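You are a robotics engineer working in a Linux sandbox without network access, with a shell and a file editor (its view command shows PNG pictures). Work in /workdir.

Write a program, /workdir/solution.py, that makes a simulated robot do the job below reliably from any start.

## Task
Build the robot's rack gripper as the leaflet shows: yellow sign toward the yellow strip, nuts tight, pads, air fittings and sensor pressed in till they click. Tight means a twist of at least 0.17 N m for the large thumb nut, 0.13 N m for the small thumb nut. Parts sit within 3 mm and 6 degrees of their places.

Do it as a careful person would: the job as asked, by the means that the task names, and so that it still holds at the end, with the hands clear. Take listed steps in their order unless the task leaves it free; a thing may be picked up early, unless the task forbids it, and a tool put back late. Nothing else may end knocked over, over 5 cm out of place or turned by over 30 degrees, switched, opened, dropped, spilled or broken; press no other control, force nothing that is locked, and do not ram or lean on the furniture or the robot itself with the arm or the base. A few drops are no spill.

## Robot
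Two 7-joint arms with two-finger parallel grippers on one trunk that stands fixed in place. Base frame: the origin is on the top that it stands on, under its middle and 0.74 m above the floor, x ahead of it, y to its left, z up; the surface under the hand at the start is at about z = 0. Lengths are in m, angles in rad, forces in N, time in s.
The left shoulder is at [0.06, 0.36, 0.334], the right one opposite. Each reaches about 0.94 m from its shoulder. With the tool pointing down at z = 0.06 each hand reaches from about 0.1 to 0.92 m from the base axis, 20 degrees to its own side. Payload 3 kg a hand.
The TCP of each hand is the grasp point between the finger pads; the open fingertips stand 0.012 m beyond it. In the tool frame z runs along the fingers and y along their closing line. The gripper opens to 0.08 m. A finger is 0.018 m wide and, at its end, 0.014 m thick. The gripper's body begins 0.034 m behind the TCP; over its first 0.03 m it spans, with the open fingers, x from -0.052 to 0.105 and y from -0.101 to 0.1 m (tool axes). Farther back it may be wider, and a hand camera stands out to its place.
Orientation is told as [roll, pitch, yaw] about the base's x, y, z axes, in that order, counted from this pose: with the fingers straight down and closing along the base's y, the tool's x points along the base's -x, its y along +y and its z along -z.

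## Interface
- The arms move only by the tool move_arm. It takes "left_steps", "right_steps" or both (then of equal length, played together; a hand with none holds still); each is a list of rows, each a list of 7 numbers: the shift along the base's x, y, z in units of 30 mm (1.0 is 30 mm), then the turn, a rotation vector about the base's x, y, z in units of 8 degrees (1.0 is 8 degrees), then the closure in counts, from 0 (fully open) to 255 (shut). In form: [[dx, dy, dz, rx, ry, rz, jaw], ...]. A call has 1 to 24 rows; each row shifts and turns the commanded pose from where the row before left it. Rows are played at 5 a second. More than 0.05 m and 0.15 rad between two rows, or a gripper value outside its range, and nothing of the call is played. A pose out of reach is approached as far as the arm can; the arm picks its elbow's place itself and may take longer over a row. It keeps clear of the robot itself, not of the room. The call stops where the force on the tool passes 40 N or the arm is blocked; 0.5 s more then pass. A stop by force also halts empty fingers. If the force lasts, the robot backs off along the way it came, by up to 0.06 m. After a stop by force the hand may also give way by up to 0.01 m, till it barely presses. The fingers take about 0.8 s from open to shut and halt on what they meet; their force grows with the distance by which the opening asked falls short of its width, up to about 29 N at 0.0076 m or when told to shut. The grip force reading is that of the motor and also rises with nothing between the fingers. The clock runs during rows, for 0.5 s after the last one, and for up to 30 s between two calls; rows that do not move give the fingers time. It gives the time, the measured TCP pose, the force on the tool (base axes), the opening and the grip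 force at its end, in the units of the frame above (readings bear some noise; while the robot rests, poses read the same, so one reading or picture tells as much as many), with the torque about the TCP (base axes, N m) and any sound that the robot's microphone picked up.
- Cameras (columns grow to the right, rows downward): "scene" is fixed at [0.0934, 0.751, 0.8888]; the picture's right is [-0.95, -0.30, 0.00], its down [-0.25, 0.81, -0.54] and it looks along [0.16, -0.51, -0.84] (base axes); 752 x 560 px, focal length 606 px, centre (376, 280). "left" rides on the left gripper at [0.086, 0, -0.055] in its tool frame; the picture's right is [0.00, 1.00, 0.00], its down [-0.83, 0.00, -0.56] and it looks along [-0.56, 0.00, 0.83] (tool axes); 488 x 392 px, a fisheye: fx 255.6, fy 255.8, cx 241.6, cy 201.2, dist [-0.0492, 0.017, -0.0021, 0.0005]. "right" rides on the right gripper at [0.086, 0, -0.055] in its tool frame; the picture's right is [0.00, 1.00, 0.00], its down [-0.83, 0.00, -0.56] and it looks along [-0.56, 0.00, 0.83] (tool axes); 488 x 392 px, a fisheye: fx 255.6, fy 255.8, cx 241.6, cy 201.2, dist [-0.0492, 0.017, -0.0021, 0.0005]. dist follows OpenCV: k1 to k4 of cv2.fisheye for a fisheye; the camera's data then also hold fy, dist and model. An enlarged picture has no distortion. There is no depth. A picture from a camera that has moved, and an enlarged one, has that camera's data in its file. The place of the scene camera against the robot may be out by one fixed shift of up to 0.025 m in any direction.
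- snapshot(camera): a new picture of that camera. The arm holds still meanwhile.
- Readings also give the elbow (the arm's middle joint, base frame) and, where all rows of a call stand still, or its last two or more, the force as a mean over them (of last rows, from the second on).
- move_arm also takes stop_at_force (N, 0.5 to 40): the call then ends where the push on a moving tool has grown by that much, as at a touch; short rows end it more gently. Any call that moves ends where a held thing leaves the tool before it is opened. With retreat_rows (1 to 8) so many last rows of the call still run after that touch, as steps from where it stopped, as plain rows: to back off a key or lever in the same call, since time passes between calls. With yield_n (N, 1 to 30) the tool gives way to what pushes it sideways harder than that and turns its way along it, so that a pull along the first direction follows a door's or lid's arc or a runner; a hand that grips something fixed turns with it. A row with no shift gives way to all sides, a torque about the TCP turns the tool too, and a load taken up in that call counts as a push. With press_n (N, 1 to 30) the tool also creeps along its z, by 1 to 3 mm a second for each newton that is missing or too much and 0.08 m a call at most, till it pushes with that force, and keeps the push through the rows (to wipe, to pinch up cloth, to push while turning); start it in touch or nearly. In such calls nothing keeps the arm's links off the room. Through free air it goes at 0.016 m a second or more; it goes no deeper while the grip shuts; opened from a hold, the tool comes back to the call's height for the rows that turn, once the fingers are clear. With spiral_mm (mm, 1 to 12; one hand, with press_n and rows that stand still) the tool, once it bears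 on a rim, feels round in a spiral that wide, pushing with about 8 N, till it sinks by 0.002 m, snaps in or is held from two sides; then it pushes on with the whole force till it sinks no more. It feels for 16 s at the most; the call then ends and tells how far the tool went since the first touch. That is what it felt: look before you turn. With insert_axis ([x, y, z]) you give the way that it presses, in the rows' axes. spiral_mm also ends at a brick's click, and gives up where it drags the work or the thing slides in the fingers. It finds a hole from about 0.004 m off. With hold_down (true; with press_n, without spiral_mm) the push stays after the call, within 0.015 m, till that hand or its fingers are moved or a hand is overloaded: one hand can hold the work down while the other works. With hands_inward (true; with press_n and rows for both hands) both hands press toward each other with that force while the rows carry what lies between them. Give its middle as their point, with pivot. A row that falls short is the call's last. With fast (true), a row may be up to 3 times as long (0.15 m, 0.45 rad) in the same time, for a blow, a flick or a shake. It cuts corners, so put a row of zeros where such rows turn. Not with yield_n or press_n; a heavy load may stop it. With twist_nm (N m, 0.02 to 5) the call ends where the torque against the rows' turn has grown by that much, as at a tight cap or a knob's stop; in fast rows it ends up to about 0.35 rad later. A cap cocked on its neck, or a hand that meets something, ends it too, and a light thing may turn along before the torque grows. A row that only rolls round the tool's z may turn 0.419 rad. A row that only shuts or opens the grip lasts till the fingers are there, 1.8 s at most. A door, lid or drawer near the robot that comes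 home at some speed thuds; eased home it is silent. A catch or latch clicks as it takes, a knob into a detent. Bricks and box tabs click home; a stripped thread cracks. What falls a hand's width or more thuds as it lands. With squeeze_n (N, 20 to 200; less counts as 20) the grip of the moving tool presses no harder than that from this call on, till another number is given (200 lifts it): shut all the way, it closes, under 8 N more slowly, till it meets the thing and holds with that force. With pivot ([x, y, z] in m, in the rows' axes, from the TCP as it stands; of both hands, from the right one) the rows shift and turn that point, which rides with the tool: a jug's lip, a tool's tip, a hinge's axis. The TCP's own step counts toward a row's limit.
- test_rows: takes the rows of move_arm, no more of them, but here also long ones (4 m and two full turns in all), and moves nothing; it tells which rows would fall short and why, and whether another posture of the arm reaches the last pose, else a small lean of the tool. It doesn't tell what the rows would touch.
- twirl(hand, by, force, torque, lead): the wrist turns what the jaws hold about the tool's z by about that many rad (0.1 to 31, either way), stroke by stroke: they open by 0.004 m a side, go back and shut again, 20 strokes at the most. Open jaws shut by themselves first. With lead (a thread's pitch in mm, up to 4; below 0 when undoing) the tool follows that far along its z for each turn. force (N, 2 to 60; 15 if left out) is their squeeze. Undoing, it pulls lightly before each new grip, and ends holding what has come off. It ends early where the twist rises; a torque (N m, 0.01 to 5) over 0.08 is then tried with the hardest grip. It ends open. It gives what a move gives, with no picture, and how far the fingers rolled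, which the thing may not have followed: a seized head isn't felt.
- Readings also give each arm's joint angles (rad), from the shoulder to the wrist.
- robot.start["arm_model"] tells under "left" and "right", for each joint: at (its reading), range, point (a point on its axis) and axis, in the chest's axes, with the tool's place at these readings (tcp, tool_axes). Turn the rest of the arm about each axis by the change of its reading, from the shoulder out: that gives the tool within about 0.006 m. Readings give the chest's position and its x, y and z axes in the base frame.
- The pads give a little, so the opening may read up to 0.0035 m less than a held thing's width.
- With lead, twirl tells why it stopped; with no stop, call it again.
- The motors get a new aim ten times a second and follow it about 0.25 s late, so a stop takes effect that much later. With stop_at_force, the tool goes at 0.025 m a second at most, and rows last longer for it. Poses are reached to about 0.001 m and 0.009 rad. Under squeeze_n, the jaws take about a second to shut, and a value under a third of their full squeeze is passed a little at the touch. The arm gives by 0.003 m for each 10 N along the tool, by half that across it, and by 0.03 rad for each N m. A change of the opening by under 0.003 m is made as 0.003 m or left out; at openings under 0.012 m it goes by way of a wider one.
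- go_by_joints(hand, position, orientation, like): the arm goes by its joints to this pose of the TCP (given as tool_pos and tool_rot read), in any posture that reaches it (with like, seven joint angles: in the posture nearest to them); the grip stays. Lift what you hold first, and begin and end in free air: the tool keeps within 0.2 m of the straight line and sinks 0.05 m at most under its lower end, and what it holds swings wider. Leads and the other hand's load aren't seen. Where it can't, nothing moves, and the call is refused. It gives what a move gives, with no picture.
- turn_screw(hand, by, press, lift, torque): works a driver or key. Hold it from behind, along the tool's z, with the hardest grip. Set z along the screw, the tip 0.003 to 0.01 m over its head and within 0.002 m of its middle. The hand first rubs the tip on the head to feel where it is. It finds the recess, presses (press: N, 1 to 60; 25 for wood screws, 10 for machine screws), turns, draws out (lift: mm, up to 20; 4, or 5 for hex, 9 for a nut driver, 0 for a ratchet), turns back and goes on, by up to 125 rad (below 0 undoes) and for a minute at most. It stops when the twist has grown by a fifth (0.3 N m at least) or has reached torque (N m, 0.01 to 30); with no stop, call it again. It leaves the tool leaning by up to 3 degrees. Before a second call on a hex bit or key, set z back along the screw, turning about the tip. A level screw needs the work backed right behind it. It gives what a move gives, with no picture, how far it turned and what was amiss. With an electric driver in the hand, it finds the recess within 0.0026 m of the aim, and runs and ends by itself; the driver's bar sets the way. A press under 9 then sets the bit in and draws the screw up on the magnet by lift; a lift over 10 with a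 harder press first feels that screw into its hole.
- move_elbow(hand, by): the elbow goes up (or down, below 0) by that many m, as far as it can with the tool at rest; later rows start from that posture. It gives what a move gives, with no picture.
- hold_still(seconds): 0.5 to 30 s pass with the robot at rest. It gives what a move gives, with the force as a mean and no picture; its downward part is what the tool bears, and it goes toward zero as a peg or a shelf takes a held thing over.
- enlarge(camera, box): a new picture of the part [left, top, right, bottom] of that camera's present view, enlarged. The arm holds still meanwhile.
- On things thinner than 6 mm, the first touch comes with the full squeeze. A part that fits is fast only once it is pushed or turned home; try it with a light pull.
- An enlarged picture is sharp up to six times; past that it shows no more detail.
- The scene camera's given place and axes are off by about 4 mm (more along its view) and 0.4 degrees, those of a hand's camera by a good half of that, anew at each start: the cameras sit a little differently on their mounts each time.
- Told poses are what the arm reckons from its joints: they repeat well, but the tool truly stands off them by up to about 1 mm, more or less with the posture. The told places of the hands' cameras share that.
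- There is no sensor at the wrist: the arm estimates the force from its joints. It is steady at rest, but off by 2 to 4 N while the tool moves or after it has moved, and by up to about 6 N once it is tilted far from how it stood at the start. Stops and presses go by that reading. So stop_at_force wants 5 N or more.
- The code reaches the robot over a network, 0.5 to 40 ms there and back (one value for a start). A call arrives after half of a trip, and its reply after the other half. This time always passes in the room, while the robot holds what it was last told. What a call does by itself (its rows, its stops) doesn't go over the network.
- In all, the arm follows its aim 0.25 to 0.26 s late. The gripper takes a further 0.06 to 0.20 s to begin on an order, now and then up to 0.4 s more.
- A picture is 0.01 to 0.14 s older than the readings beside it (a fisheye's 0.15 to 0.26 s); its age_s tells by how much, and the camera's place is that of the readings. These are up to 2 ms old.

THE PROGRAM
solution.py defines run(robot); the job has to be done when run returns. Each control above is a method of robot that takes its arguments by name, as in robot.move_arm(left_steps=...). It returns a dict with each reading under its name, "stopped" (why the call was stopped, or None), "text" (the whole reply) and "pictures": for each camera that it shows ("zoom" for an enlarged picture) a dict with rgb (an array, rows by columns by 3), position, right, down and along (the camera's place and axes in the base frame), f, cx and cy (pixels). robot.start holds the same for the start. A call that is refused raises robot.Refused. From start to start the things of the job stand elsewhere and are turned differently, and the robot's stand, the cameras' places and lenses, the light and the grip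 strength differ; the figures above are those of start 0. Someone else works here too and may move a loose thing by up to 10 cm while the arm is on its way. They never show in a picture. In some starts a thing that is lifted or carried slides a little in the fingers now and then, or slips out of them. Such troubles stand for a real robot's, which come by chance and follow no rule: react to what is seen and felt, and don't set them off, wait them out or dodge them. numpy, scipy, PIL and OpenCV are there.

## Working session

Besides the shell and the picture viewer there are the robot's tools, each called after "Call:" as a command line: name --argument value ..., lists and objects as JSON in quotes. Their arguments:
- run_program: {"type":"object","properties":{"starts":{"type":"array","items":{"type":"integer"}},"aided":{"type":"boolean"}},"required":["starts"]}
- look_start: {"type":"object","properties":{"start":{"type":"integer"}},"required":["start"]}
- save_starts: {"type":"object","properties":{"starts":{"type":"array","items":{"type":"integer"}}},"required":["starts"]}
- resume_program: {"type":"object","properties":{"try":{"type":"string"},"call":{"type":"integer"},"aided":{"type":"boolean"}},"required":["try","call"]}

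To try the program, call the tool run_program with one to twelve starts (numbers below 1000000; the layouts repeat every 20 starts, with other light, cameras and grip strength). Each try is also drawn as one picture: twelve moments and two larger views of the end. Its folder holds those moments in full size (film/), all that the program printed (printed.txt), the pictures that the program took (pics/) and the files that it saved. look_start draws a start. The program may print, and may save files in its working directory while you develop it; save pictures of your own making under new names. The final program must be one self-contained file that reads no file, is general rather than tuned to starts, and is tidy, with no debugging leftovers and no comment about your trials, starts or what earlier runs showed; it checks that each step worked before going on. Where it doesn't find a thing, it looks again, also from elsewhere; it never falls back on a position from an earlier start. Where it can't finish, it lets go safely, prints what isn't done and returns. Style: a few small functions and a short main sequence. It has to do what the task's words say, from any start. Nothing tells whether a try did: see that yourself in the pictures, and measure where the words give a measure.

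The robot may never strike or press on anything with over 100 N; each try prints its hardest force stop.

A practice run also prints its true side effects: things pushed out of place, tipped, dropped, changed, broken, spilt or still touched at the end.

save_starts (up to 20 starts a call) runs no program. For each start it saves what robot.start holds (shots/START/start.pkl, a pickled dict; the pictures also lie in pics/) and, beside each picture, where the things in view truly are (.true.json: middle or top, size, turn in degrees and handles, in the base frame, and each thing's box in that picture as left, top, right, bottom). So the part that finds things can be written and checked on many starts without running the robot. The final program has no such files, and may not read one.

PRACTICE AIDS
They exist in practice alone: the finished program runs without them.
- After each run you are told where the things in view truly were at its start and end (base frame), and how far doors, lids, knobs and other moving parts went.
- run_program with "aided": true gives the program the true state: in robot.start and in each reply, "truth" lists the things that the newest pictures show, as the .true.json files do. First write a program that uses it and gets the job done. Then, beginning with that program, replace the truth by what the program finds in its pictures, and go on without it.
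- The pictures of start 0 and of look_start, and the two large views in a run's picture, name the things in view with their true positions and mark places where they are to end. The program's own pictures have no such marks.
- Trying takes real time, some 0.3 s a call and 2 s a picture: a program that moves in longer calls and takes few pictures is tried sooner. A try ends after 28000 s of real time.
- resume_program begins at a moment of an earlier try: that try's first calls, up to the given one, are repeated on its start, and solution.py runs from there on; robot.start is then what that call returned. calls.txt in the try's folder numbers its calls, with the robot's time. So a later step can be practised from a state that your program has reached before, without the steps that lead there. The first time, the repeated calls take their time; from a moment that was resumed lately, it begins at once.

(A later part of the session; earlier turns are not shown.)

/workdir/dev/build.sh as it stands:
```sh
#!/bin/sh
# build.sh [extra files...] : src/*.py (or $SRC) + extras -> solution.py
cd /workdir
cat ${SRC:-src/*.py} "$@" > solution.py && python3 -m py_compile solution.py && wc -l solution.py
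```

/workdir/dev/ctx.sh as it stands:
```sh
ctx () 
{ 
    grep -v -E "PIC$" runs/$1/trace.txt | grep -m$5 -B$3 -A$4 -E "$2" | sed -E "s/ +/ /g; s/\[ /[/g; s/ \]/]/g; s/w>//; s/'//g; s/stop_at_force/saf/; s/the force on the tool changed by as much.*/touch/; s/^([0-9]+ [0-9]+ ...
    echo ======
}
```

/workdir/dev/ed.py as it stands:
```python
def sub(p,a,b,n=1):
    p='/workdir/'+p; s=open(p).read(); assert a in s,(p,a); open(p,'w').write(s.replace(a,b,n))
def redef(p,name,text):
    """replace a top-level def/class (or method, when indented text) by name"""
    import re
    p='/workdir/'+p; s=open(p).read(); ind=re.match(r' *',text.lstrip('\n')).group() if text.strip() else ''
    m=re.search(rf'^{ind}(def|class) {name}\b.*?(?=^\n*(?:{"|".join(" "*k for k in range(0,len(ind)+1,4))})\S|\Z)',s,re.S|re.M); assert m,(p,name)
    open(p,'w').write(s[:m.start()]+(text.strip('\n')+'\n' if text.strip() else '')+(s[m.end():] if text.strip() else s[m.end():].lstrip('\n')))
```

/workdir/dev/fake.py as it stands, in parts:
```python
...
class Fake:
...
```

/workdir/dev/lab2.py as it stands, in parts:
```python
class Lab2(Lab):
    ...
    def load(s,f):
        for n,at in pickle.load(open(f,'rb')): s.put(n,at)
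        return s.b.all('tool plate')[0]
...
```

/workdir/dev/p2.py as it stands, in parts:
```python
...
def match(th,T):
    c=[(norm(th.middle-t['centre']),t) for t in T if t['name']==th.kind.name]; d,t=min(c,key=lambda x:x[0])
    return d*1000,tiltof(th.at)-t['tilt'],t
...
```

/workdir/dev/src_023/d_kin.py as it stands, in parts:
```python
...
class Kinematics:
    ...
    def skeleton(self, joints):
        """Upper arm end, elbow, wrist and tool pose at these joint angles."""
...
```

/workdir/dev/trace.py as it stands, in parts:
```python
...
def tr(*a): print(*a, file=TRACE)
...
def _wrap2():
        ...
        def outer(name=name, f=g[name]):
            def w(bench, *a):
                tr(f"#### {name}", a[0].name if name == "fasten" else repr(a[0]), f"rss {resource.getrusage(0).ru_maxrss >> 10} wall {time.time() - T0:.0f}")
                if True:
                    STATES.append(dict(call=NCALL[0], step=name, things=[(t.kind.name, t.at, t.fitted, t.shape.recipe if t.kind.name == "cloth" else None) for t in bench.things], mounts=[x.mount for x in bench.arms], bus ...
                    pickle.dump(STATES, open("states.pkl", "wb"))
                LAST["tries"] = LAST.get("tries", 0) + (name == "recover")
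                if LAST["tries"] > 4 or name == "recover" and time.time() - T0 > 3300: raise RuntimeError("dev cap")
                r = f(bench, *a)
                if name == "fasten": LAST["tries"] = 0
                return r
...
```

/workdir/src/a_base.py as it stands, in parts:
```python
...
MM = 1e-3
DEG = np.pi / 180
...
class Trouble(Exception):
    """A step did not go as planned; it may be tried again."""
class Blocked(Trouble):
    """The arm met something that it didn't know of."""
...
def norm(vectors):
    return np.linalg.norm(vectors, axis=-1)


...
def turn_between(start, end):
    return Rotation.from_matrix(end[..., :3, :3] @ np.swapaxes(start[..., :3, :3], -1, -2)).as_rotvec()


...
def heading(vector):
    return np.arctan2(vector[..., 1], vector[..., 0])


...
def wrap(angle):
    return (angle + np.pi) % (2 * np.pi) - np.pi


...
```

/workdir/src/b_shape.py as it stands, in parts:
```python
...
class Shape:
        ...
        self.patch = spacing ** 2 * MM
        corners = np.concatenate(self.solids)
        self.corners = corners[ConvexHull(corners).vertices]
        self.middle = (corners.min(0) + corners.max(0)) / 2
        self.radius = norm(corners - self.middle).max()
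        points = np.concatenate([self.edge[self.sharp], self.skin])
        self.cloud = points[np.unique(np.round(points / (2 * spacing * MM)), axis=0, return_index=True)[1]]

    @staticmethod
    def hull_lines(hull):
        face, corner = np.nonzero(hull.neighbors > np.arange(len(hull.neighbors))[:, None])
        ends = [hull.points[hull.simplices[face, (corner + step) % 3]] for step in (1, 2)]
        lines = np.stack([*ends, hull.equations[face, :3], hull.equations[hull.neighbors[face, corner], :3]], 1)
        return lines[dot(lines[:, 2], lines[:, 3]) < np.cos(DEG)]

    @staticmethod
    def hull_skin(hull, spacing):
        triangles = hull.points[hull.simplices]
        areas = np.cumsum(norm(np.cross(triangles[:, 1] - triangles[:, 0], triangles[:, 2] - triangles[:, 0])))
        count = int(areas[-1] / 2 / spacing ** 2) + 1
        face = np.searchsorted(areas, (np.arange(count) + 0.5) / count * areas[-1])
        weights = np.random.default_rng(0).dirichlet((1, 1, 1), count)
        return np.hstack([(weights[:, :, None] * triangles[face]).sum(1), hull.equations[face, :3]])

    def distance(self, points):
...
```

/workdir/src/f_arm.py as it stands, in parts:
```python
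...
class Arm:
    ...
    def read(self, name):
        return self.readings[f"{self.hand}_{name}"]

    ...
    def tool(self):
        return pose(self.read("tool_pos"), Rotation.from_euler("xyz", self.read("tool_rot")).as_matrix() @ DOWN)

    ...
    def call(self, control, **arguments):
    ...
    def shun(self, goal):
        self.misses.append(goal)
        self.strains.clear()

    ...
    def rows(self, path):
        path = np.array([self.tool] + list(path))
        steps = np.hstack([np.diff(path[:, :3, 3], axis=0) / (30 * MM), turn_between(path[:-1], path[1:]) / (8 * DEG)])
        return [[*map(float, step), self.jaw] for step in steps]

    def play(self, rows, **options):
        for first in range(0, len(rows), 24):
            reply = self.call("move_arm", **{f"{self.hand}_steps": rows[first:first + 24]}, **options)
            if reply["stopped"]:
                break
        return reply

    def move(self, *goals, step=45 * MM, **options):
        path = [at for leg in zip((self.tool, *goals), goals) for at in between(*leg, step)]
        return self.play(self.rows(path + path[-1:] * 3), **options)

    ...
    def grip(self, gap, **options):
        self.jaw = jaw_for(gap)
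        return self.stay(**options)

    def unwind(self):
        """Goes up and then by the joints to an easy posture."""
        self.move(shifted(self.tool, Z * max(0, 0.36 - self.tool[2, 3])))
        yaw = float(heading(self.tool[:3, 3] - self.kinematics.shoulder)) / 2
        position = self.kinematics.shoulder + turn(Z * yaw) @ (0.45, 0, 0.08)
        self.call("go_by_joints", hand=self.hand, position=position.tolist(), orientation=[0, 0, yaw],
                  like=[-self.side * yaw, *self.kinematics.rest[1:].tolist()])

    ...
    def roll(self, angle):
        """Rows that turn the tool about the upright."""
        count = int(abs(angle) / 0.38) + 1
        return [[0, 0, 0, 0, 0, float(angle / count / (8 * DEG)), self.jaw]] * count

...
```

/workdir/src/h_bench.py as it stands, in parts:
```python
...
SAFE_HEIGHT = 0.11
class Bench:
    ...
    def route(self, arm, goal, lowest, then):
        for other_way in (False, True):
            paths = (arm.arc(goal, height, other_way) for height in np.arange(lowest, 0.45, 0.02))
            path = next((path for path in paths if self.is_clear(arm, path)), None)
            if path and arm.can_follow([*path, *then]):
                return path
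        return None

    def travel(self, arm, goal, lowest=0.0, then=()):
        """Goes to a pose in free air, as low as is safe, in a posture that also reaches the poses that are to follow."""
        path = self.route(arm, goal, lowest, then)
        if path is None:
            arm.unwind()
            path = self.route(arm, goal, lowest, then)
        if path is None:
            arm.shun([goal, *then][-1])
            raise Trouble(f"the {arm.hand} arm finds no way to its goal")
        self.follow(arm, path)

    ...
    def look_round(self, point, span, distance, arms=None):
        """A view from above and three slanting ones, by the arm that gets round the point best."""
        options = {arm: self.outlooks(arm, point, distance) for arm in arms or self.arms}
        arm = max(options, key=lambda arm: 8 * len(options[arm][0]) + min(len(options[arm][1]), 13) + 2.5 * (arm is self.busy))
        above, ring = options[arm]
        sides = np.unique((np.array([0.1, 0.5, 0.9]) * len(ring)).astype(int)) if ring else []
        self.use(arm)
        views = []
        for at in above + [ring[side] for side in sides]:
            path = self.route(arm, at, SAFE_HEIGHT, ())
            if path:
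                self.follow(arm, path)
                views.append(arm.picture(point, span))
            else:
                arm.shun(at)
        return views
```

```bash
cd /workdir && cat src/d_kin.py; cat runs/025_start1/printed.txt | tail -30; head -c 1500 runs/025_start1/calls.txt; . dev/ctx.sh; ctx 025_start5 "next_move.*gripper body" 0 8 1 300
```

```text
# ---------------------------------------------------------------- arm kinematics

DOWN = np.diag([-1.0, 1.0, -1.0])


def angle_about(axis, start, end):
    return np.arctan2(dot(np.cross(start, end), axis), dot(start, end) - dot(start, axis) * dot(end, axis))


def two_angles(first, second, start, end, branch):
    """Angles about two crossing axes, the second applied first, that take one vector to another (nan if none do)."""
    cosine, across = first @ second, np.cross(first, second)
    a = (cosine * dot(start, second) - dot(end, first)) / (cosine ** 2 - 1)
    b = (cosine * dot(end, first) - dot(start, second)) / (cosine ** 2 - 1)
    rest = (dot(start, start) - a * a - b * b - 2 * a * b * cosine) / (across @ across)
    c = branch * np.sqrt(np.where(rest > 0, rest, np.nan))
    middle = a[..., None] * first + b[..., None] * second + c[..., None] * across
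    return angle_about(first, middle, end), angle_about(second, start, middle)


class Kinematics:
    """All the postures in which one arm reaches a pose, and how comfortable they are."""

    def __init__(self, model, chest):
        self.rest, self.range = np.array(model["at"]), np.array(model["range"])
        self.points, self.axes = np.array(model["point"]) + chest, unit(np.array(model["axis"]))
        self.tool = pose(np.array(model["tcp"]) + chest, np.array(model["tool_axes"]).T)
        self.shoulder = self.points[0]

    def joint(self, index, angle):
        skew, angle = np.cross(np.eye(3), self.axes[index]), np.asarray(angle)[..., None, None]
        rotation = np.eye(3) + np.sin(angle) * skew + (1 - np.cos(angle)) * (skew @ skew)
        return pose(self.points[index] - rotation @ self.points[index], rotation)

    def skeleton(self, joints):
        """Upper arm end, elbow, wrist and tool pose at these joint angles."""
        at, marks = np.eye(4), []
        for index in range(7):
            at = at @ self.joint(index, joints[..., index] - self.rest[index])
            if index in (2, 3, 4):
                marks.append(at[..., :3, :3] @ self.points[index] + at[..., :3, 3])
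        return (*marks, at @ self.tool)

    def postures(self, goal):
        last = np.linspace(*self.range[6], 80) - self.rest[6]
        chain = goal @ inverse(self.tool) @ self.joint(6, -last)
        wrist, axis = self.points[4], self.axes[3]
        seen = carry(inverse(chain), [self.shoulder])[:, 0] - wrist
        fore, upper = wrist - self.points[3], self.shoulder - self.points[3]
        cosine = (fore @ fore + upper @ upper - dot(seen, seen)) / (2 * norm(fore) * norm(upper))
        straight = angle_about(axis, fore, upper)
        bend = straight - np.sign(straight) * np.arccos(np.where(abs(cosine) < 1, cosine, np.nan))
        elbow = self.joint(3, bend)
        wanted = carry(inverse(elbow), [self.shoulder])[:, 0] - wrist
        found = []
        for flip in (1, -1):
            fifth, sixth = two_angles(self.axes[4], self.axes[5], seen, wanted, flip)
            rest = (chain @ inverse(elbow @ self.joint(4, fifth) @ self.joint(5, sixth)))[:, :3, :3]
            for over in (1, -1):
                first, second = two_angles(self.axes[0], self.axes[1], self.axes[2], rest @ self.axes[2], over)
                left = inverse(self.joint(0, first) @ self.joint(1, second))[:, :3, :3] @ rest
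                third = angle_about(self.axes[2], self.axes[1], left @ self.axes[1])
                found.append(np.stack([first, second, third, bend, fifth, sixth, last], -1))
        middle = self.range.mean(1)
        joints = wrap(np.concatenate(found) + self.rest - middle) + middle
        return joints[self.slack(joints) > 0]

    def slack(self, joints):
        return np.minimum(joints - self.range[:, 0], self.range[:, 1] - joints).min(-1)

    def strain(self, goal):
        """How near the easiest posture for a pose comes to the joints' ends, the table, and the robot's own parts."""
        joints = self.postures(goal)
        joints = joints[(self.slack(joints) > 0.06) & (abs(joints[:, 4]) < 2)]
        if not len(joints):
            return np.inf
        _, elbow, wrist, _ = self.skeleton(joints)
        hand = carry(goal, [(0, 0, -0.2), (0, 0.1, -0.1), (0, -0.1, -0.1), (0.1, 0, -0.07)])
        limb = np.concatenate([np.linspace(elbow, wrist, 6), np.tile(hand[0], (1, len(joints), 1))])[..., :2]
        lacks = (4 * (0.52 - elbow[:, 2]), 20 * (0.12 - wrist[:, 2]), 20 * (0.15 - norm(limb).min(0)),
                 30 * (0.26 - norm(limb - self.shoulder[:2] * (1, -1)).min(0)),
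                 20 * (0.2 - norm((hand - self.shoulder)[:, :2]).min()), 2 * (abs(joints[:, 4]) - 1) * (joints[:, 3] > 2.6))
        bends = 12 * np.maximum(0.35 - self.slack(joints), 0) ** 2 + 0.1 * joints[:, 2] ** 2 + 0.12 * joints[:, 4] ** 2
        return (bends + sum(np.maximum(lack, 0) for lack in lacks)).min()
Mishap: the red air fitting isn't where it should be.
Mishap: no grip is found for the gripper body.
Mishap: the small thumb nut doesn't get tight.
The rack gripper is built.
1 0.2 s test_rows
2 4.9 s move_arm
3 5.0 s test_rows
4 7.7 s move_arm
5 7.7 s enlarge
6 7.8 s test_rows
7 11.1 s move_arm
8 11.1 s enlarge
9 11.2 s test_rows
10 13.1 s move_arm
11 13.1 s enlarge
12 13.2 s test_rows
13 18.5 s move_arm
14 19.8 s move_arm
15 19.8 s test_rows
16 22.8 s move_arm
17 22.8 s enlarge
18 32.2 s test_rows
19 34.9 s move_arm
20 35.0 s enlarge
21 35.0 s test_rows
22 40.4 s move_arm
23 42.3 s move_arm
24 42.4 s enlarge
25 42.4 s test_rows
26 47.5 s move_arm
27 47.6 s enlarge
28 47.6 s test_rows
29 52.7 s move_arm
30 52.8 s enlarge
31 55.8 s test_rows
32 60.8 s move_arm
33 60.8 s test_rows
34 66.1 s move_arm
35 71.3 s move_arm
36 71.3 s enlarge
37 71.3 s test_rows
38 76.7 s move_arm
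39 81.0 s move_arm
40 81.0 s enlarge
41 81.0 s test_rows
42 86.2 s move_arm
43 86.2 s enlarge
44 86.2 s test_rows
45 91.3 s move_arm
46 91.4 s enlarge
47 118.4 s test_rows
48 123.8 s move_arm
49 125.0 s move_arm
50 125.0 s enlarge
51 125.0 s test_rows
52 129.3 s move_arm
53 129.4 s enlarge
54 129.4 s test_rows
55 134.5 s move_arm
56 134.6 s enlarge
57 134.6 s test_rows
58 139.7 s move_arm
59 139.7 s enlarge
60 147.5 s test_rows
61 152.8 s move_arm
62 158.3 s move_arm
63 159.5 s move_arm
64 159.5 s test_rows
65 165.6 s move_arm
66 168.1 s move_arm
67 168.2 s enlarge
68 168.2 s test_rows
69 174.3 s move_arm
70 178.2 s move_arm
71 178.3 s enlarge
72 178.3 s test_rows
73 183.4 s move_arm
74 183.4 s enlarge
75 183.5 s test_rows
76 188.6 s move_arm
77 188.6 s enlarge
78 195.4 s test_r== next_move cpu 20.1 gripper body right cost 3.02 w44/60 pick [290. 405.2 41.1] y97 t[0 -35] place [442. -340. 29.7] y180 t[0 -35]
316 660s grip>stay r 1 [249.6 -680.6 418.5] y-45 t[0 0] F [0.6 -2.4 0.8] Tz 0.04 gap 60.1 
318 666s travel>follomove r 24 [498.9 48.6 194.9] y58 t[0 -25] F [-0.2 -3.2 1.3] Tz 0.16 gap 60.1 q[2.7 -0.6 -2. 2.2 -1. 0.4 0.4] 
319 668s travel>follomove r 16 [487.2 188.4 165.] y72 t[0 -28] F [2.2 -3. 0.2] Tz 0.21 gap 60.1 q[2.9 -1.7 -1.6 1.9 -1.8 1.1 0.4] right hand out of reach, approached as far as the arm can: row 4 (row 4: joint 1, 2 at its end (1 is at the shoulder); short by 0.006 m and 0.017 rad) 
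 check_place v72 gripper body d [1.7 -0.6 -0.5] [0.5 0. 0.1] z 10.8 0.76 true[-0.9 1.6 0.7] tilt0
321 669s come_down>move r 24 {saf: 12} [483.6 190. 163.4] y72 t[0 -29] F [2. -2.1 -0.3] Tz 0.35 gap 60.1 right hand out of reach, approached as far as the arm can: row 3 (row 3: joint 1, 2 at its end (1 is at the shoulder); short by 0.005 m and 0.0 rad) 
322 670s come_down>move r 24 {saf: 12} [483.9 189.6 162.9] y72 t[0 -29] F [1.5 -4.1 1.] Tz 0.19 gap 60.1 right hand out of reach, approached as far as the arm can: row 1 (row 1: joint 1 at its end (1 is at the shoulder); short by 0.004 m and 0.0 rad) 
323 670s come_down>move r 24 {saf: 12} [480.9 191. 160.8] y72 t[0 -29] F [2.6 -2.8 -0.3] Tz 0.4 gap 60.1 right hand out of reach, approached as far as the arm can: row 2 (row 2: joint 1, 2 at its end (1 is at the shoulder); short by 0.005 m and 0.0 rad) 
324 671s come_down>move r 11 {saf: 12} [478.4 192.5 159.6] y73 t[0 -29] F [3.4 -2. 0.9] Tz 0.37 gap 60.1 right hand out of reach, approached as far as the arm can: row 2 (row 2: joint 1 at its end (1 is at the shoulder); short by 0.005 m and 0.0 rad) 
======
```

```bash
cd /workdir && python3 - <<'E'
import sys; sys.path.insert(0,'dev')
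from ed import *
redef('src/f_arm.py','play','''
    def play(self, rows, **options):
        for first in range(0, len(rows), 24):
            reply = self.call("move_arm", **{f"{self.hand}_steps": rows[first:first + 24]}, **options)
            if reply["stopped"] or "out of reach" in reply["text"]:
                break
        return reply
''')
redef('src/h_bench.py','travel','''
    def travel(self, arm, goal, lowest=0.0, then=()):
        """Goes to a pose in free air, as low as is safe, in a posture that also reaches the poses that are to follow."""
        for _ in range(2):
            if self.follow(arm, self.route(arm, goal, lowest, then)):
                return
            arm.unwind()
        arm.shun([goal, *then][-1])
        raise Trouble(f"the {arm.hand} arm finds no way to its goal")
''')
redef('src/h_bench.py','follow','''
    @staticmethod
    def follow(arm, path):
        """Goes along a path, if there is one; gives whether the hand has come to its end."""
        if path and arm.move(*path)["stopped"]:
            arm.shun(path[-1])
            raise Blocked(f"the {arm.hand} arm was stopped on its way")
        return bool(path) and norm((arm.tool - path[-1])[:3, 3]) < 6 * MM and norm(turn_between(arm.tool, path[-1])) < 0.08
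''')
sub('src/h_bench.py','''            path = self.route(arm, at, SAFE_HEIGHT, ())
            if path:
                self.follow(arm, path)
                views''','''            if self.follow(arm, self.route(arm, at, SAFE_HEIGHT, ())):
                views''')
E
sed -n '/def travel/,/def outlooks/p' src/h_bench.py; grep -c "out of reach" runs/025_*/trace.txt runs/024_*/trace.txt; grep -h "out of reach" runs/025_*/trace.txt runs/024_*/trace.txt | awk '{print $3}' | sort | uniq -c
cat > /tmp/p.py <<'E'
exec(open('/workdir/dev/runlib.py').read())
np.set_printoptions(precision=2,suppress=True,linewidth=200)
for d in sorted(glob.glob('runs/02[45]_*')):
    n=int(d.split('start')[1]); b=Bench(Fake(n)); rows=[]
    for l in open(d+'/trace.txt'):
        m=re.match(r'(\d+) \d+s \S+ ([lr]) .* q\[(.*?)\]',l)
        if m:
            q=np.array(m[3].split(),float); a=b.arms[m[2]=='r']; u,e,w,t=a.kinematics.skeleton(q); rows.append([int(m[1]),*e,*w,q[2]])
    A=np.array(rows); print(d,len(A),'min elbow z',A[A[:,3].argmin()],'min wrist z',A[:,6].min().round(2),'max x',A[:,1].max().round(2),A[:,4].max().round(2),'twisted',(abs(A[:,7])>1.5).sum())
E
python3 /tmp/p.py
```

```text
    def travel(self, arm, goal, lowest=0.0, then=()):
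        """Goes to a pose in free air, as low as is safe, in a posture that also reaches the poses that are to follow."""
        for _ in range(2):
            if self.follow(arm, self.route(arm, goal, lowest, then)):
                return
            arm.unwind()
        arm.shun([goal, *then][-1])
        raise Trouble(f"the {arm.hand} arm finds no way to its goal")

    @staticmethod
    def follow(arm, path):
        """Goes along a path, if there is one; gives whether the hand has come to its end."""
        if path and arm.move(*path)["stopped"]:
            arm.shun(path[-1])
            raise Blocked(f"the {arm.hand} arm was stopped on its way")
        return bool(path) and norm((arm.tool - path[-1])[:3, 3]) < 6 * MM and norm(turn_between(arm.tool, path[-1])) < 0.08

    def outlooks(self, arm, point, distance):
runs/025_start1/trace.txt:0
runs/025_start12/trace.txt:0
runs/025_start4/trace.txt:0
runs/025_start5/trace.txt:12
runs/025_start8/trace.txt:4
runs/024_start0/trace.txt:1
runs/024_start1/trace.txt:0
runs/024_start12/trace.txt:0
runs/024_start13/trace.txt:0
runs/024_start2/trace.txt:4
runs/024_start3/trace.txt:3
runs/024_start7/trace.txt:0
runs/024_start9/trace.txt:0
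     14 fetch>take>come_down>move
      3 inspect>look_round>unwind>move
      1 overview>use>unwind>move
      2 park>travel>unwind>move
      2 take>come_down>settle>move
      2 take>travel>follow>move
runs/024_start0 153 min elbow z [184.     0.32   0.18   0.43   0.36  -0.16   0.25   0.9 ] min wrist z 0.21 max x 0.34 0.53 twisted 10
runs/024_start1 38 min elbow z [238.     0.28   0.15   0.45   0.35  -0.19   0.27   0.7 ] min wrist z 0.24 max x 0.28 0.51 twisted 0
runs/024_start12 8 min elbow z [ 7.    0.24 -0.23  0.57  0.51  0.04  0.5   0.3 ] min wrist z 0.5 max x 0.24 0.51 twisted 0
runs/024_start13 145 min elbow z [233.     0.3   -0.2    0.48   0.4    0.12   0.27   0.7 ] min wrist z 0.23 max x 0.34 0.58 twisted 4
runs/024_start2 146 min elbow z [778.     0.38  -0.36   0.37   0.22  -0.02   0.26  -1.8 ] min wrist z 0.23 max x 0.38 0.58 twisted 3
runs/024_start3 145 min elbow z [991.    -0.19   0.54   0.44   0.13   0.68   0.63   2.3 ] min wrist z 0.21 max x 0.3 0.54 twisted 6
runs/024_start7 8 min elbow z [ 7.    0.24 -0.23  0.57  0.51  0.04  0.5   0.3 ] min wrist z 0.5 max x 0.24 0.51 twisted 0
runs/024_start9 11 min elbow z [ 7.    0.22 -0.25  0.59  0.5   0.03  0.55  0.3 ] min wrist z 0.53 max x 0.22 0.5 twisted 0
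runs/025_start1 98 min elbow z [385.     0.07   0.03   0.34   0.31  -0.23   0.17   2.2 ] min wrist z 0.17 max x 0.33 0.57 twisted 7
runs/025_start12 97 min elbow z [325.    -0.18  -0.54   0.47   0.16  -0.66   0.64   2.3 ] min wrist z 0.22 max x 0.33 0.53 twisted 12
runs/025_start4 84 min elbow z [204.     0.26  -0.1    0.38   0.4    0.24   0.25   0.5 ] min wrist z 0.21 max x 0.37 0.52 twisted 12
runs/025_start5 103 min elbow z [319.     0.38  -0.35   0.29   0.43   0.04   0.29  -1.6 ] min wrist z 0.17 max x 0.39 0.52 twisted 12
runs/025_start8 108 min elbow z [1642.      0.34    0.19    0.36    0.48   -0.12    0.15    0.7 ] min wrist z 0.15 max x 0.34 0.55 twisted 3
```

```bash
cd /workdir && sed -i 's/< 6 \* MM and norm(turn_between(arm.tool, path\[-1\])) < 0.08/< 12 * MM and norm(turn_between(arm.tool, path[-1])) < 0.15/' src/h_bench.py && grep -h -A1 "unwind>move.*out of reach" runs/025_*/trace.txt runs/024_*/trace.txt | sed -E 's/ +/ /g; s/\{.*\}//' | cut -c1-250; grep -h -B1 "go_by_joints" runs/025_*/trace.txt | grep "unwind>move" | awk '{print $0}' | sed -E 's/.*\[ *([-0-9.]+) +([-0-9.]+) +([-0-9.]+) *\] y.*/\3/' | sort -n | head -5; grep -h REFUSED runs/025_*/trace.txt | grep -v slipped | cut -c1-200
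```

```text
1285 1928s park>travel>unwind>move l 9 [ 268.7 -256.5 100.1] y-87 t[ -1 -16] F [-0.4 -1.1 0.7] Tz 0.13 gap 40.0 q[-1.6 -0.6 2.9 2. 0.6 0.4 -0.8] left hand out of reach, approached as far as the arm can: row 1 (row 1: the arm would meet the other arm;
1286 1934s use>park>travel>unwind l go_by_joints  [425.6 97.8 413.7] y-35 t[0 0] F [-0.1 -1.1 0.8] Tz 0.18 gap 40.0 q[ 0.9 -0.4 -0.2 2.2 -0.1 1.3 0.1] 
--
1618 3383s park>travel>unwind>move l 8 [ 205.2 -184.4 230.9] y21 t[ 0 11] F [-0.7 2. -2.1] Tz -0.04 gap 40.3 q[0.7 0.2 0.6 2.1 0.1 0.8 1.6] left hand out of reach, approached as far as the arm can: row 2 (row 2: the arm would meet the other arm; shor
1619 3386s use>park>travel>unwind l go_by_joints  [416.5 86.7 414. ] y-38 t[0 0] F [-2. 1.6 -0.2] Tz -0.02 gap 40.3 q[ 0.6 -0.3 0. 2.2 0. 1.3 -0. ] 
--
559 1158s overview>use>unwind>move r 7 [314.7 293.1 237.6] y-107 t[0 0] F [-0.7 0.1 -0.5] Tz -0.1 gap 39.7 right hand out of reach, approached as far as the arm can: row 2 (row 2: the arm would meet the other arm; short by 0.035 m and 0.0 rad) 
560 1163s survey>overview>use>unwind r go_by_joints  [ 431.2 -106.4 413.8] y34 t[0 0] F [-1.3 -1. -2.1] Tz -0.35 gap 39.7 
--
1378 2758s inspect>look_round>unwind>move l 8 [ 137.7 -205. 175.1] y29 t[ 0 34] F [ 0.3 2.8 -1.6] Tz 0.18 gap 40.1 left hand out of reach, approached as far as the arm can: row 1 (row 1: the arm would meet the other arm; short by 0.019 m and 0.0 rad)
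1379 2761s find_small_parts>inspect>look_round>unwind l go_by_joints  [399.2 65.1 413.7] y-41 t[0 0] F [-0.6 -0.3 -0.8] Tz -0.08 gap 40.1 
--
1405 2831s inspect>look_round>unwind>move l 8 [ 137.4 -209.2 176.7] y29 t[ 0 34] F [-0.2 3.3 -0.3] Tz 0.24 gap 40.1 left hand out of reach, approached as far as the arm can: row 1 (row 1: the arm would meet the other arm; short by 0.016 m and 0.0 rad
1406 2833s find_small_parts>inspect>look_round>unwind l go_by_joints  [399.3 64.6 414.1] y-41 t[0 0] F [-1.7 1.1 -0.9] Tz 0.13 gap 40.1 
--
1431 2903s inspect>look_round>unwind>move l 8 [ 137.2 -205.2 188.3] y29 t[ 0 34] F [-1. 1.9 -1.3] Tz 0.09 gap 40.1 left hand out of reach, approached as far as the arm can: row 1 (row 1: the arm would meet the other arm; short by 0.006 m and 0.0 rad)
1432 2906s find_small_parts>inspect>look_round>unwind l go_by_joints  [398.8 64.2 414.5] y-41 t[0 0] F [ 0.2 0.8 -1.7] Tz -0.11 gap 40.1 
100.1
359.6
359.6
359.6
359.7
```

```bash
cd /workdir && cat > dev/nutx.py <<'E'

def _nutx():
    lift_, stroke_ = lift, stroke
    last = {}
    def yaw_of(arm, nut):
        c = [t for t in arm.readings.get("truth", []) if t["name"] == nut.kind.name and norm(nut.middle - t["centre"]) < 0.012]
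        return c[0].get("yaw") if c else None
    def _stroke(*a):
        last["a"] = a
        if "full" not in last or last["full"][1] is not a[1] or len(a[2]) > len(last["full"][2]): last["full"] = a
        r = stroke_(*a); tr("   nutyaw", yaw_of(*a[:2]), 5 * len(a[2]) - 5); return r
    def _lift(bench, arm, *r):
        if sys._getframe(1).f_code.co_name == "tighten":
            _, nut, poses, width = last["full"]
            arm.play(arm.roll(wrap(heading(poses[0][:, 0]) - heading(arm.tool[:, 0]))))
            for name, way in (("FWD", -1), ("BACK", 1)):
                arm.grip(0); log = []
                for k in range(14):
                    log.append((arm.read("wrist_torque")[2], round(arm.gap * 1000, 1), yaw_of(arm, nut)))
                    if k < 13: arm.play(arm.roll(way * 3 * DEG))
                arm.grip(width + 5 * MM); log.append((arm.read("wrist_torque")[2], 0, yaw_of(arm, nut)))
                tr("PROFILE", name, nut.kind.name, log)
            for k in range(3): _stroke(*last["full"])
        return lift_(bench, arm, *r)
    globals().update(stroke=_stroke, lift=_lift)
_nutx()
E
sed -i 's/LAST\["tries"\] > 4 or name == "recover" and time.time() - T0 > 3300/LAST["tries"] > 6 or name == "recover" and time.time() - T0 > 4200/' dev/trace.py; dev/build.sh dev/trace.py dev/nutx.py; python3 -c "
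import json,glob; print(json.load(open(glob.glob('shots/0/pics/*.true.json')[0]))['things'][0])"
```

```text
1991 solution.py
{'name': 'tool plate', 'centre': [0.38, 0.195, 0.026], 'size': [0.176, 0.182, 0.051], 'yaw': -83.0, 'tilt': 0, 'foot_top_z': [0.0, 0.051], 'box': [257, 200, 379, 295]}
```

Call:
run_program --starts '[2,3,6,7,9]' --aided true

```text
start 2: the program ran to its end; ended at 2589 s after 1735 calls; force stops 0; side effects: none; picture: runs/026_start2/film.png
truly, at the start (base frame, m): tool plate middle [0.307, 0.194, 0.026], turned -83.0 degrees; adapter plate middle [0.435, 0.474, 0.022], turned -77.0 degrees; gripper body middle [0.312, 0.503, 0.041], turned -159.0 degrees; gripper finger middle [0.397, -0.038, 0.035], turned -171.0 degrees; gripper finger middle [0.512, 0.036, 0.01], turned -148.0 degrees; large thumb nut middle [0.32, -0.051, 0.02], turned 167.0 degrees; small thumb nut middle [0.196, -0.066, 0.008], turned 66.0 degrees; finger pad middle [0.443, -0.16, 0.013], turned 33.0 degrees; large thumb nut middle [0.185, 0.047, 0.009], turned -75.0 degrees; small thumb nut middle [0.264, -0.196, 0.009], turned 43.0 degrees; finger pad middle [0.406, -0.098, 0.018], turned 32.0 degrees; green air fitting middle [0.363, 0.014, 0.018], turned -170.0 degrees; red air fitting middle [0.373, -0.206, 0.007], turned -89.0 degrees; rack sensor middle [0.444, -0.1, 0.043], turned -90.0 degrees; gripper leaflet middle [0.644, 0.239, 0.133], turned -89.0 degrees; finger parts board middle [0.352, -0.04, 0.012], turned -90.0 degrees
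truly, at the end (base frame, m): tool plate middle [0.305, 0.192, 0.026], turned -84.0 degrees; adapter plate middle [0.308, 0.192, 0.028], turned -84.0 degrees; gripper body middle [0.308, 0.192, 0.061], turned -84.0 degrees; gripper finger middle [0.273, 0.189, 0.095], turned 96.0 degrees; gripper finger middle [0.343, 0.196, 0.095], turned -85.0 degrees; small thumb nut middle [0.288, 0.19, 0.088], turned -16.0 degrees; finger pad middle [0.363, 0.197, 0.113], turned -85.0 degrees; large thumb nut middle [0.302, 0.25, 0.047], turned -154.0 degrees; small thumb nut middle [0.328, 0.194, 0.088], turned 91.0 degrees; finger pad middle [0.253, 0.186, 0.113], turned 96.0 degrees; green air fitting middle [0.35, 0.243, 0.043], turned -31.0 degrees; rack sensor middle [0.266, 0.142, 0.053], turned 33.0 degrees
Mishap: the green air fitting doesn't go onto its seat.
Mishap: the gripper body can't be reached as it lies.
The rack gripper is built.

start 3: the program ran to its end; ended at 2260 s after 1520 calls; force stops 1, the hardest at 40 N; side effects: none; picture: runs/026_start3/film.png
truly, at the start (base frame, m): tool plate middle [0.322, 0.153, 0.026], turned -90.0 degrees; adapter plate middle [0.395, 0.385, 0.022], turned -93.0 degrees; gripper body middle [0.272, 0.484, 0.041], turned 139.0 degrees; gripper finger middle [0.287, 0.052, 0.022], turned -81.0 degrees; gripper finger middle [0.395, 0.013, 0.035], turned 89.0 degrees; large thumb nut middle [0.229, 0.006, 0.02], turned -31.0 degrees; small thumb nut middle [0.216, -0.183, 0.019], turned -176.0 degrees; finger pad middle [0.392, -0.214, 0.01], turned 16.0 degrees; finger pad middle [0.311, -0.049, 0.018], turned 18.0 degrees; green air fitting middle [0.294, -0.127, 0.018], turned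 139.0 degrees; red air fitting middle [0.36, -0.062, 0.018], turned -64.0 degrees; rack sensor middle [0.404, -0.144, 0.043], turned -89.0 degrees; gripper leaflet middle [0.577, 0.117, 0.133], turned -94.0 degrees; finger parts board middle [0.311, -0.085, 0.012], turned -89.0 degrees
truly, at the end (base frame, m): tool plate middle [0.324, 0.151, 0.026], turned -91.0 degrees; adapter plate middle [0.327, 0.152, 0.028], turned 89.0 degrees; gripper body middle [0.327, 0.152, 0.061], turned -91.0 degrees; gripper finger middle [0.362, 0.151, 0.095], turned -91.0 degrees; gripper finger middle [0.293, 0.153, 0.095], turned 89.0 degrees; large thumb nut middle [0.328, 0.209, 0.047], turned -56.0 degrees; small thumb nut middle [0.307, 0.152, 0.088], turned 39.0 degrees; finger pad middle [0.382, 0.151, 0.113], turned 89.0 degrees; large thumb nut middle [0.326, 0.093, 0.047], turned -111.0 degrees; small thumb nut middle [0.347, 0.151, 0.088], turned 87.0 degrees; finger pad middle [0.273, 0.153, 0.113], turned 88.0 degrees; green air fitting middle [0.375, 0.196, 0.043], turned -67.0 degrees; red air fitting middle [0.373, 0.104, 0.043], turned 74.0 degrees; rack sensor middle [0.279, 0.106, 0.053], turned 7.0 degrees; teal scrub top middle [0.434, 0.729, 0.041], its own corners (two of the hem, then the upper outer ends) [[0.32, 0.736, 0.002], [0.451, 0.754, 0.001], [0.334, 0.628, 0.006], [0.363, 0.799, 0.001]], the middle of its top edge [0.567, 0.702, 0.003], 13% lying open
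The rack gripper is built.

start 6: the program ran to its end; ended at 2355 s after 1622 calls; force stops 0; side effects: none; picture: runs/026_start6/film.png
truly, at the start (base frame, m): tool plate middle [0.332, 0.2, 0.026], turned -90.0 degrees; adapter plate middle [0.408, 0.431, 0.022], turned -91.0 degrees; gripper body middle [0.257, 0.501, 0.041], turned 159.0 degrees; gripper finger middle [0.449, -0.137, 0.035], turned -95.0 degrees; gripper finger middle [0.385, -0.018, 0.035], turned 12.0 degrees; large thumb nut middle [0.214, 0.143, 0.009], turned -87.0 degrees; small thumb nut middle [0.215, -0.135, 0.008], turned -114.0 degrees; finger pad middle [0.389, 0.086, 0.012], turned 58.0 degrees; large thumb nut middle [0.21, 0.045, 0.011], turned 84.0 degrees; small thumb nut middle [0.259, -0.113, 0.019], turned -18.0 degrees; finger pad middle [0.49, -0.049, 0.01], turned 75.0 degrees; green air fitting middle [0.359, -0.086, 0.018], turned -176.0 degrees; red air fitting middle [0.418, -0.012, 0.018], turned 74.0 degrees; rack sensor middle [0.444, -0.1, 0.043], turned -90.0 degrees; gripper leaflet middle [0.665, 0.2, 0.133], turned -94.0 degrees; finger parts board middle [0.352, -0.04, 0.012], turned -90.0 degrees
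truly, at the end (base frame, m): tool plate middle [0.332, 0.199, 0.026], turned -90.0 degrees; adapter plate middle [0.335, 0.198, 0.028], turned 90.0 degrees; gripper body middle [0.335, 0.199, 0.061], turned -90.0 degrees; gripper finger middle [0.37, 0.198, 0.095], turned -90.0 degrees; gripper finger middle [0.301, 0.199, 0.095], turned 90.0 degrees; large thumb nut middle [0.335, 0.257, 0.047], turned -20.0 degrees; small thumb nut middle [0.355, 0.199, 0.088], turned 168.0 degrees; finger pad middle [0.281, 0.199, 0.113], turned 89.0 degrees; small thumb nut middle [0.315, 0.199, 0.088], turned -99.0 degrees; finger pad middle [0.39, 0.198, 0.113], turned 90.0 degrees; green air fitting middle [0.382, 0.245, 0.043], turned -65.0 degrees; red air fitting middle [0.381, 0.153, 0.043], turned -53.0 degrees; rack sensor middle [0.287, 0.154, 0.053], turned -176.0 degrees
The rack gripper is built.

start 7: the program ran to its end; ended at 2357 s after 1596 calls; force stops 0; side effects: none; picture: runs/026_start7/film.png
truly, at the start (base frame, m): tool plate middle [0.384, 0.204, 0.026], turned -84.0 degrees; adapter plate middle [0.427, 0.428, 0.022], turned -96.0 degrees; gripper body middle [0.284, 0.462, 0.041], turned -96.0 degrees; gripper finger middle [0.409, -0.188, 0.01], turned 77.0 degrees; gripper finger middle [0.408, -0.026, 0.035], turned -44.0 degrees; finger pad middle [0.404, -0.097, 0.018], turned -1.0 degrees; large thumb nut middle [0.244, -0.024, 0.02], turned 123.0 degrees; small thumb nut middle [0.269, -0.073, 0.019], turned 71.0 degrees; finger pad middle [0.366, -0.137, 0.018], turned -46.0 degrees; green air fitting middle [0.378, 0.024, 0.018], turned 97.0 degrees; red air fitting middle [0.44, 0.093, 0.007], turned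 -106.0 degrees; rack sensor middle [0.444, -0.1, 0.043], turned -90.0 degrees; gripper leaflet middle [0.652, 0.218, 0.133], turned -83.0 degrees; gripper body board middle [0.357, 0.435, 0.009], turned -96.0 degrees
truly, at the end (base frame, m): tool plate middle [0.381, 0.204, 0.026], turned -84.0 degrees; adapter plate middle [0.384, 0.204, 0.028], turned -84.0 degrees; gripper body middle [0.384, 0.204, 0.061], turned -84.0 degrees; gripper finger middle [0.418, 0.208, 0.095], turned -84.0 degrees; gripper finger middle [0.349, 0.201, 0.095], turned 96.0 degrees; large thumb nut middle [0.379, 0.262, 0.047], turned 21.0 degrees; small thumb nut middle [0.403, 0.206, 0.088], turned 102.0 degrees; finger pad middle [0.438, 0.21, 0.113], turned -84.0 degrees; large thumb nut middle [0.39, 0.146, 0.047], turned 174.0 degrees; small thumb nut middle [0.364, 0.202, 0.088], turned 16.0 degrees; finger pad middle [0.329, 0.199, 0.113], turned -84.0 degrees; green air fitting middle [0.427, 0.254, 0.043], turned -69.0 degrees; red air fitting middle [0.436, 0.163, 0.043], turned 162.0 degrees; rack sensor middle [0.342, 0.154, 0.053], turned 21.0 degrees
The rack gripper is built.

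start 9: the program ran to its end; ended at 2346 s after 1563 calls; force stops 0; side effects: none; picture: runs/026_start9/film.png
truly, at the start (base frame, m): tool plate middle [0.345, 0.198, 0.026], turned -92.0 degrees; adapter plate middle [0.425, 0.474, 0.022], turned -82.0 degrees; gripper body middle [0.291, 0.471, 0.041], turned 14.0 degrees; gripper finger middle [0.377, 0.067, 0.035], turned -131.0 degrees; gripper finger middle [0.402, 0.011, 0.035], turned 117.0 degrees; large thumb nut middle [0.254, -0.014, 0.02], turned -25.0 degrees; small thumb nut middle [0.197, -0.119, 0.008], turned -121.0 degrees; finger pad middle [0.411, -0.092, 0.018], turned 174.0 degrees; large thumb nut middle [0.186, 0.121, 0.009], turned 76.0 degrees; small thumb nut middle [0.265, -0.106, 0.019], turned 47.0 degrees; finger pad middle [0.397, -0.119, 0.018], turned -4.0 degrees; green air fitting middle [0.37, -0.066, 0.018], turned -69.0 degrees; red air fitting middle [0.481, -0.157, 0.007], turned -169.0 degrees; rack sensor middle [0.457, -0.097, 0.043], turned -90.0 degrees; gripper leaflet middle [0.646, 0.184, 0.133], turned -87.0 degrees; finger parts board middle [0.365, -0.037, 0.012], turned -90.0 degrees
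truly, at the end (base frame, m): tool plate middle [0.343, 0.198, 0.026], turned -93.0 degrees; adapter plate middle [0.347, 0.198, 0.028], turned 88.0 degrees; gripper body middle [0.346, 0.199, 0.061], turned -92.0 degrees; gripper finger middle [0.311, 0.199, 0.095], turned 88.0 degrees; gripper finger middle [0.381, 0.198, 0.095], turned -92.0 degrees; large thumb nut middle [0.344, 0.14, 0.047], turned -18.0 degrees; small thumb nut middle [0.366, 0.198, 0.088], turned 93.0 degrees; finger pad middle [0.401, 0.197, 0.113], turned -93.0 degrees; large thumb nut middle [0.349, 0.256, 0.047], turned -35.0 degrees; small thumb nut middle [0.326, 0.199, 0.088], turned 34.0 degrees; finger pad middle [0.291, 0.2, 0.113], turned 87.0 degrees; green air fitting middle [0.395, 0.242, 0.043], turned -39.0 degrees; red air fitting middle [0.391, 0.15, 0.043], turned 3.0 degrees; rack sensor middle [0.297, 0.154, 0.053], turned -14.0 degrees
The rack gripper is built.
```

```bash
cd /workdir; cat > /tmp/p.py <<'E'
import re,glob,numpy as np
for d in sorted(glob.glob('runs/026_*')):
    for l in open(d+'/trace.txt'):
        if l.startswith('PROFILE'):
            w=l.split(); log=eval(l[l.index('['):]); y0=log[0][2]
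            print(d[-1],w[1][0],w[2][0],'T',' '.join(f'{100*(t-log[-1][0]):3.0f}' for t,_,_ in log[:-1]),'| yaw',' '.join('?' if y is None or y0 is None else f'{(y-y0+180)%360-180:.0f}' for _,_,y in log), '| gap',min(g for _,g,_ in log[:-1]),max(g for _,g,_ in log))
E
python3 /tmp/p.py
```

```text
2 F l T -12  27  10  14   6   0  13  57  73  58  63  34  11  31 | yaw 0 0 0 0 0 0 0 0 -1 -1 -1 -1 -1 -2 -2 | gap 21.6 23.0
2 B l T -15  -1 -14  -1   4  33   1 -17 -48 -35 -39 -35 -41 -41 | yaw 0 0 1 1 1 1 1 1 1 4 7 10 13 16 16 | gap 21.6 23.0
2 F l T   1  22  51  56  63  41  47  31  37  41  18   8  15  12 | yaw 0 0 0 -1 -1 -1 -1 -2 -2 -2 -2 -2 -2 -2 -2 | gap 21.6 23.1
2 B l T -34 -41 -41 -42 -19 -16 -14 -23  -5   0  -5 -12 -28 -38 | yaw 0 0 1 1 1 1 1 1 1 1 1 1 2 2 2 | gap 21.6 23.0
2 F s T  -7  25  28  34  22  24  13  25  16   3  11   7  -9  -2 | yaw 0 0 0 -1 -1 -1 -1 -1 -1 -1 -1 -1 -1 -1 -1 | gap 17.0 18.1
2 B s T  -5 -24 -27 -28 -27  -9   8  -8  -1   7  24  23  20  -9 | yaw 0 0 0 1 1 1 1 1 1 1 1 1 1 1 1 | gap 17.0 18.1
2 F s T -16   3  13  -3   1  -7  -5  -8  -7  -4  23  25  27  26 | yaw 0 0 0 0 0 0 0 0 0 0 0 0 0 -1 -1 | gap 17.0 18.1
2 B s T  25  28   4  13   2 -22 -10 -32 -19 -13  -7   3  -8  -9 | yaw 0 0 0 0 1 3 6 9 12 15 18 21 24 27 27 | gap 17.0 17.5
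3 F l T  26  18  27  31  24   1   9  -2   5  -7  40  55  53  43 | yaw 0 0 0 0 0 0 0 0 0 0 -1 -1 -1 -1 -1 | gap 21.7 23.2
3 B l T  -7 -12  12 -27 -43 -48 -40 -36 -39 -53 -30 -29 -35 -27 | yaw 0 0 0 0 0 2 3 3 4 4 4 4 5 5 5 | gap 21.8 23.2
3 F l T  -1  -7  15  46  59  59  39  34  33  37  18   7  12  16 | yaw 0 0 0 0 0 -1 -1 -1 -1 -2 -2 -2 -2 -2 -2 | gap 21.7 23.1
3 B l T   0 -12 -20   1 -12   3   2  10  34  27   8 -34 -31 -25 | yaw 0 0 1 1 1 1 1 1 1 1 1 2 3 6 7 | gap 21.7 23.1
3 F s T  -3  14  18   4   9  -2   8   0 -13 -12  -8   4  28  33 | yaw 0 0 -1 -1 -1 -1 -1 -1 -1 -1 -1 -1 -1 -1 -1 | gap 17.0 18.1
3 B s T  22  18  -3 -29   3 -13 -13  -3  -4  -2   6  13  13   4 | yaw 0 0 0 0 1 1 1 2 2 2 2 2 2 2 2 | gap 17.0 18.1
3 F s T  14  30  28  29  13  25  20   6  -1   6  24  24  45  22 | yaw 0 0 -1 -1 -1 -1 -1 -1 -1 -1 -1 -1 -1 -1 -1 | gap 17.0 18.1
3 B s T -13  11 -19 -24 -34 -38 -22 -24 -18 -21 -17 -14 -16  -7 | yaw 0 0 0 0 1 1 1 1 2 2 2 2 2 2 2 | gap 17.0 18.1
6 F l T  15  40  54  47  32  25  28  22  24  14   5 -12 -21  -4 | yaw 0 0 0 -1 -1 -1 -1 -1 -1 -1 -1 -1 -1 -1 -1 | gap 21.6 23.0
6 B l T  14 -45 -36 -56 -46 -37 -35 -21 -22 -29 -32 -22 -21 -18 | yaw 0 1 3 6 9 12 15 18 21 24 27 30 33 36 37 | gap 21.6 21.6
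6 F l T  16  39  27  27  28  10  14   4  -1   5  51  60  54  54 | yaw 0 -1 -1 -1 -1 -1 -1 -1 -1 -1 -1 -1 -2 -2 -2 | gap 21.4 23.0
6 B l T  23  -4  11 -19 -40 -45 -45 -34 -20 -21 -28 -21 -31 -13 | yaw 0 0 0 0 0 2 5 8 11 14 17 20 23 26 26 | gap 21.4 22.3
6 F s T  17  49  39  32  27  14  18   9  18  17   6   0  -2  18 | yaw 0 0 0 -1 -1 -1 -1 -1 -1 -1 -1 -1 -1 -1 -1 | gap 16.8 17.9
6 B s T   3 -25 -32 -42 -42 -20 -22 -19 -10 -30 -11  -9  -5 -21 | yaw 0 0 2 4 7 10 13 16 19 23 26 29 32 35 35 | gap 16.8 17.0
6 F s T  13  44  38  20  26  27  23  18  -1  10  -7 -14   4  14 | yaw 0 0 0 0 0 0 -1 -1 -1 -1 -1 -1 0 -1 -1 | gap 16.8 17.9
6 B s T   0 -19 -31 -25 -30 -16 -22  -7  -7  -4   0 -12  -6   7 | yaw 0 1 1 1 2 2 2 2 3 3 3 3 3 3 3 | gap 16.8 17.9
7 F l T  -4  11  37  49  41  36  56  38  31  38  29  22  12   3 | yaw 0 0 0 0 -1 -1 -1 -1 -1 -1 -2 -2 -2 -2 -2 | gap 21.6 23.1
7 B l T  -6 -18 -10 -28  -4  -4  -5   5   5   4   1 -21 -49 -36 | yaw 0 1 1 1 1 1 1 1 2 2 2 2 2 4 5 | gap 21.6 23.1
7 F l T  -5  34  47  44  39  35  30  32  25   8   8   5  14   3 | yaw 0 0 -1 -1 -1 -1 -2 -2 -2 -2 -2 -2 -2 -2 -2 | gap 21.6 23.1
7 B l T -19 -41 -47 -34 -22 -29 -13 -25 -27 -10 -17   3  10 -20 | yaw 0 0 1 1 1 2 2 2 2 2 2 2 2 2 2 | gap 21.6 23.1
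7 F s T   9   8  12   2   0   2   5  22  45  41  26  24  24  24 | yaw 0 0 0 0 0 0 0 0 0 0 0 -1 -1 -1 -1 | gap 17.0 18.1
7 B s T  -5  -5  -4  -8  10   6 -16 -22 -32 -30 -25 -38 -27 -13 | yaw 0 0 0 0 0 0 0 1 2 4 7 10 13 16 16 | gap 17.0 18.1
7 F s T  14  17  13  15  13   0 -11   3  16  30  33  38  21  18 | yaw 0 0 0 0 0 0 0 0 0 0 -1 -1 -1 -1 -1 | gap 17.0 18.1
7 B s T   1  -6  11  10   3 -18 -36 -46 -39 -28 -19 -21 -18 -19 | yaw 0 0 0 0 0 0 0 0 1 1 1 1 2 2 2 | gap 17.0 18.1
9 F l T -16  -7 -15  40  77  73  57  50  51  36  40  39  38  22 | yaw 0 0 0 0 0 -1 -1 -1 -1 -1 -2 -2 -2 -2 -2 | gap 21.6 23.0
9 B l T -16 -43 -17 -30 -16 -18 -19  18  21  20 -18 -39 -66 -56 | yaw 0 0 1 1 1 1 1 1 1 1 1 2 4 7 7 | gap 21.6 23.0
9 F l T  -9  47  44  49  57  41  42  37  13  11   7   0   3   6 | yaw 0 -1 -1 -1 -2 -2 -2 -2 -2 -2 -2 -2 -2 -2 -2 | gap 21.6 23.0
9 B l T  -5 -33 -25 -34 -24 -17  -6  -1  -6   1   9   1  13 -19 | yaw 0 0 0 1 1 1 1 1 1 1 2 2 1 2 2 | gap 21.6 23.0
9 F s T  21  27  25  23  29  19  15  11 -12 -14  -9  -5  11  35 | yaw 0 0 0 -1 -1 -1 -1 -1 -1 -1 -1 -1 -1 -1 -1 | gap 16.8 18.0
9 B s T   3 -19 -36 -33 -42 -26 -38 -26 -16 -24 -21 -15  -2  -8 | yaw 0 0 0 2 4 8 10 13 16 20 23 26 29 32 32 | gap 16.8 17.0
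9 F s T  -7   2  14  12  -2   0 -12   6  20  50  41  17  19  17 | yaw 0 0 0 0 0 0 0 0 0 0 -1 -1 -1 -1 -1 | gap 16.8 18.0
9 B s T   5  22  12  37  36   3  11  -8  -5 -23 -32 -19 -13  -9 | yaw 0 0 0 0 0 0 0 0 1 1 1 2 2 2 2 | gap 16.8 18.0
```

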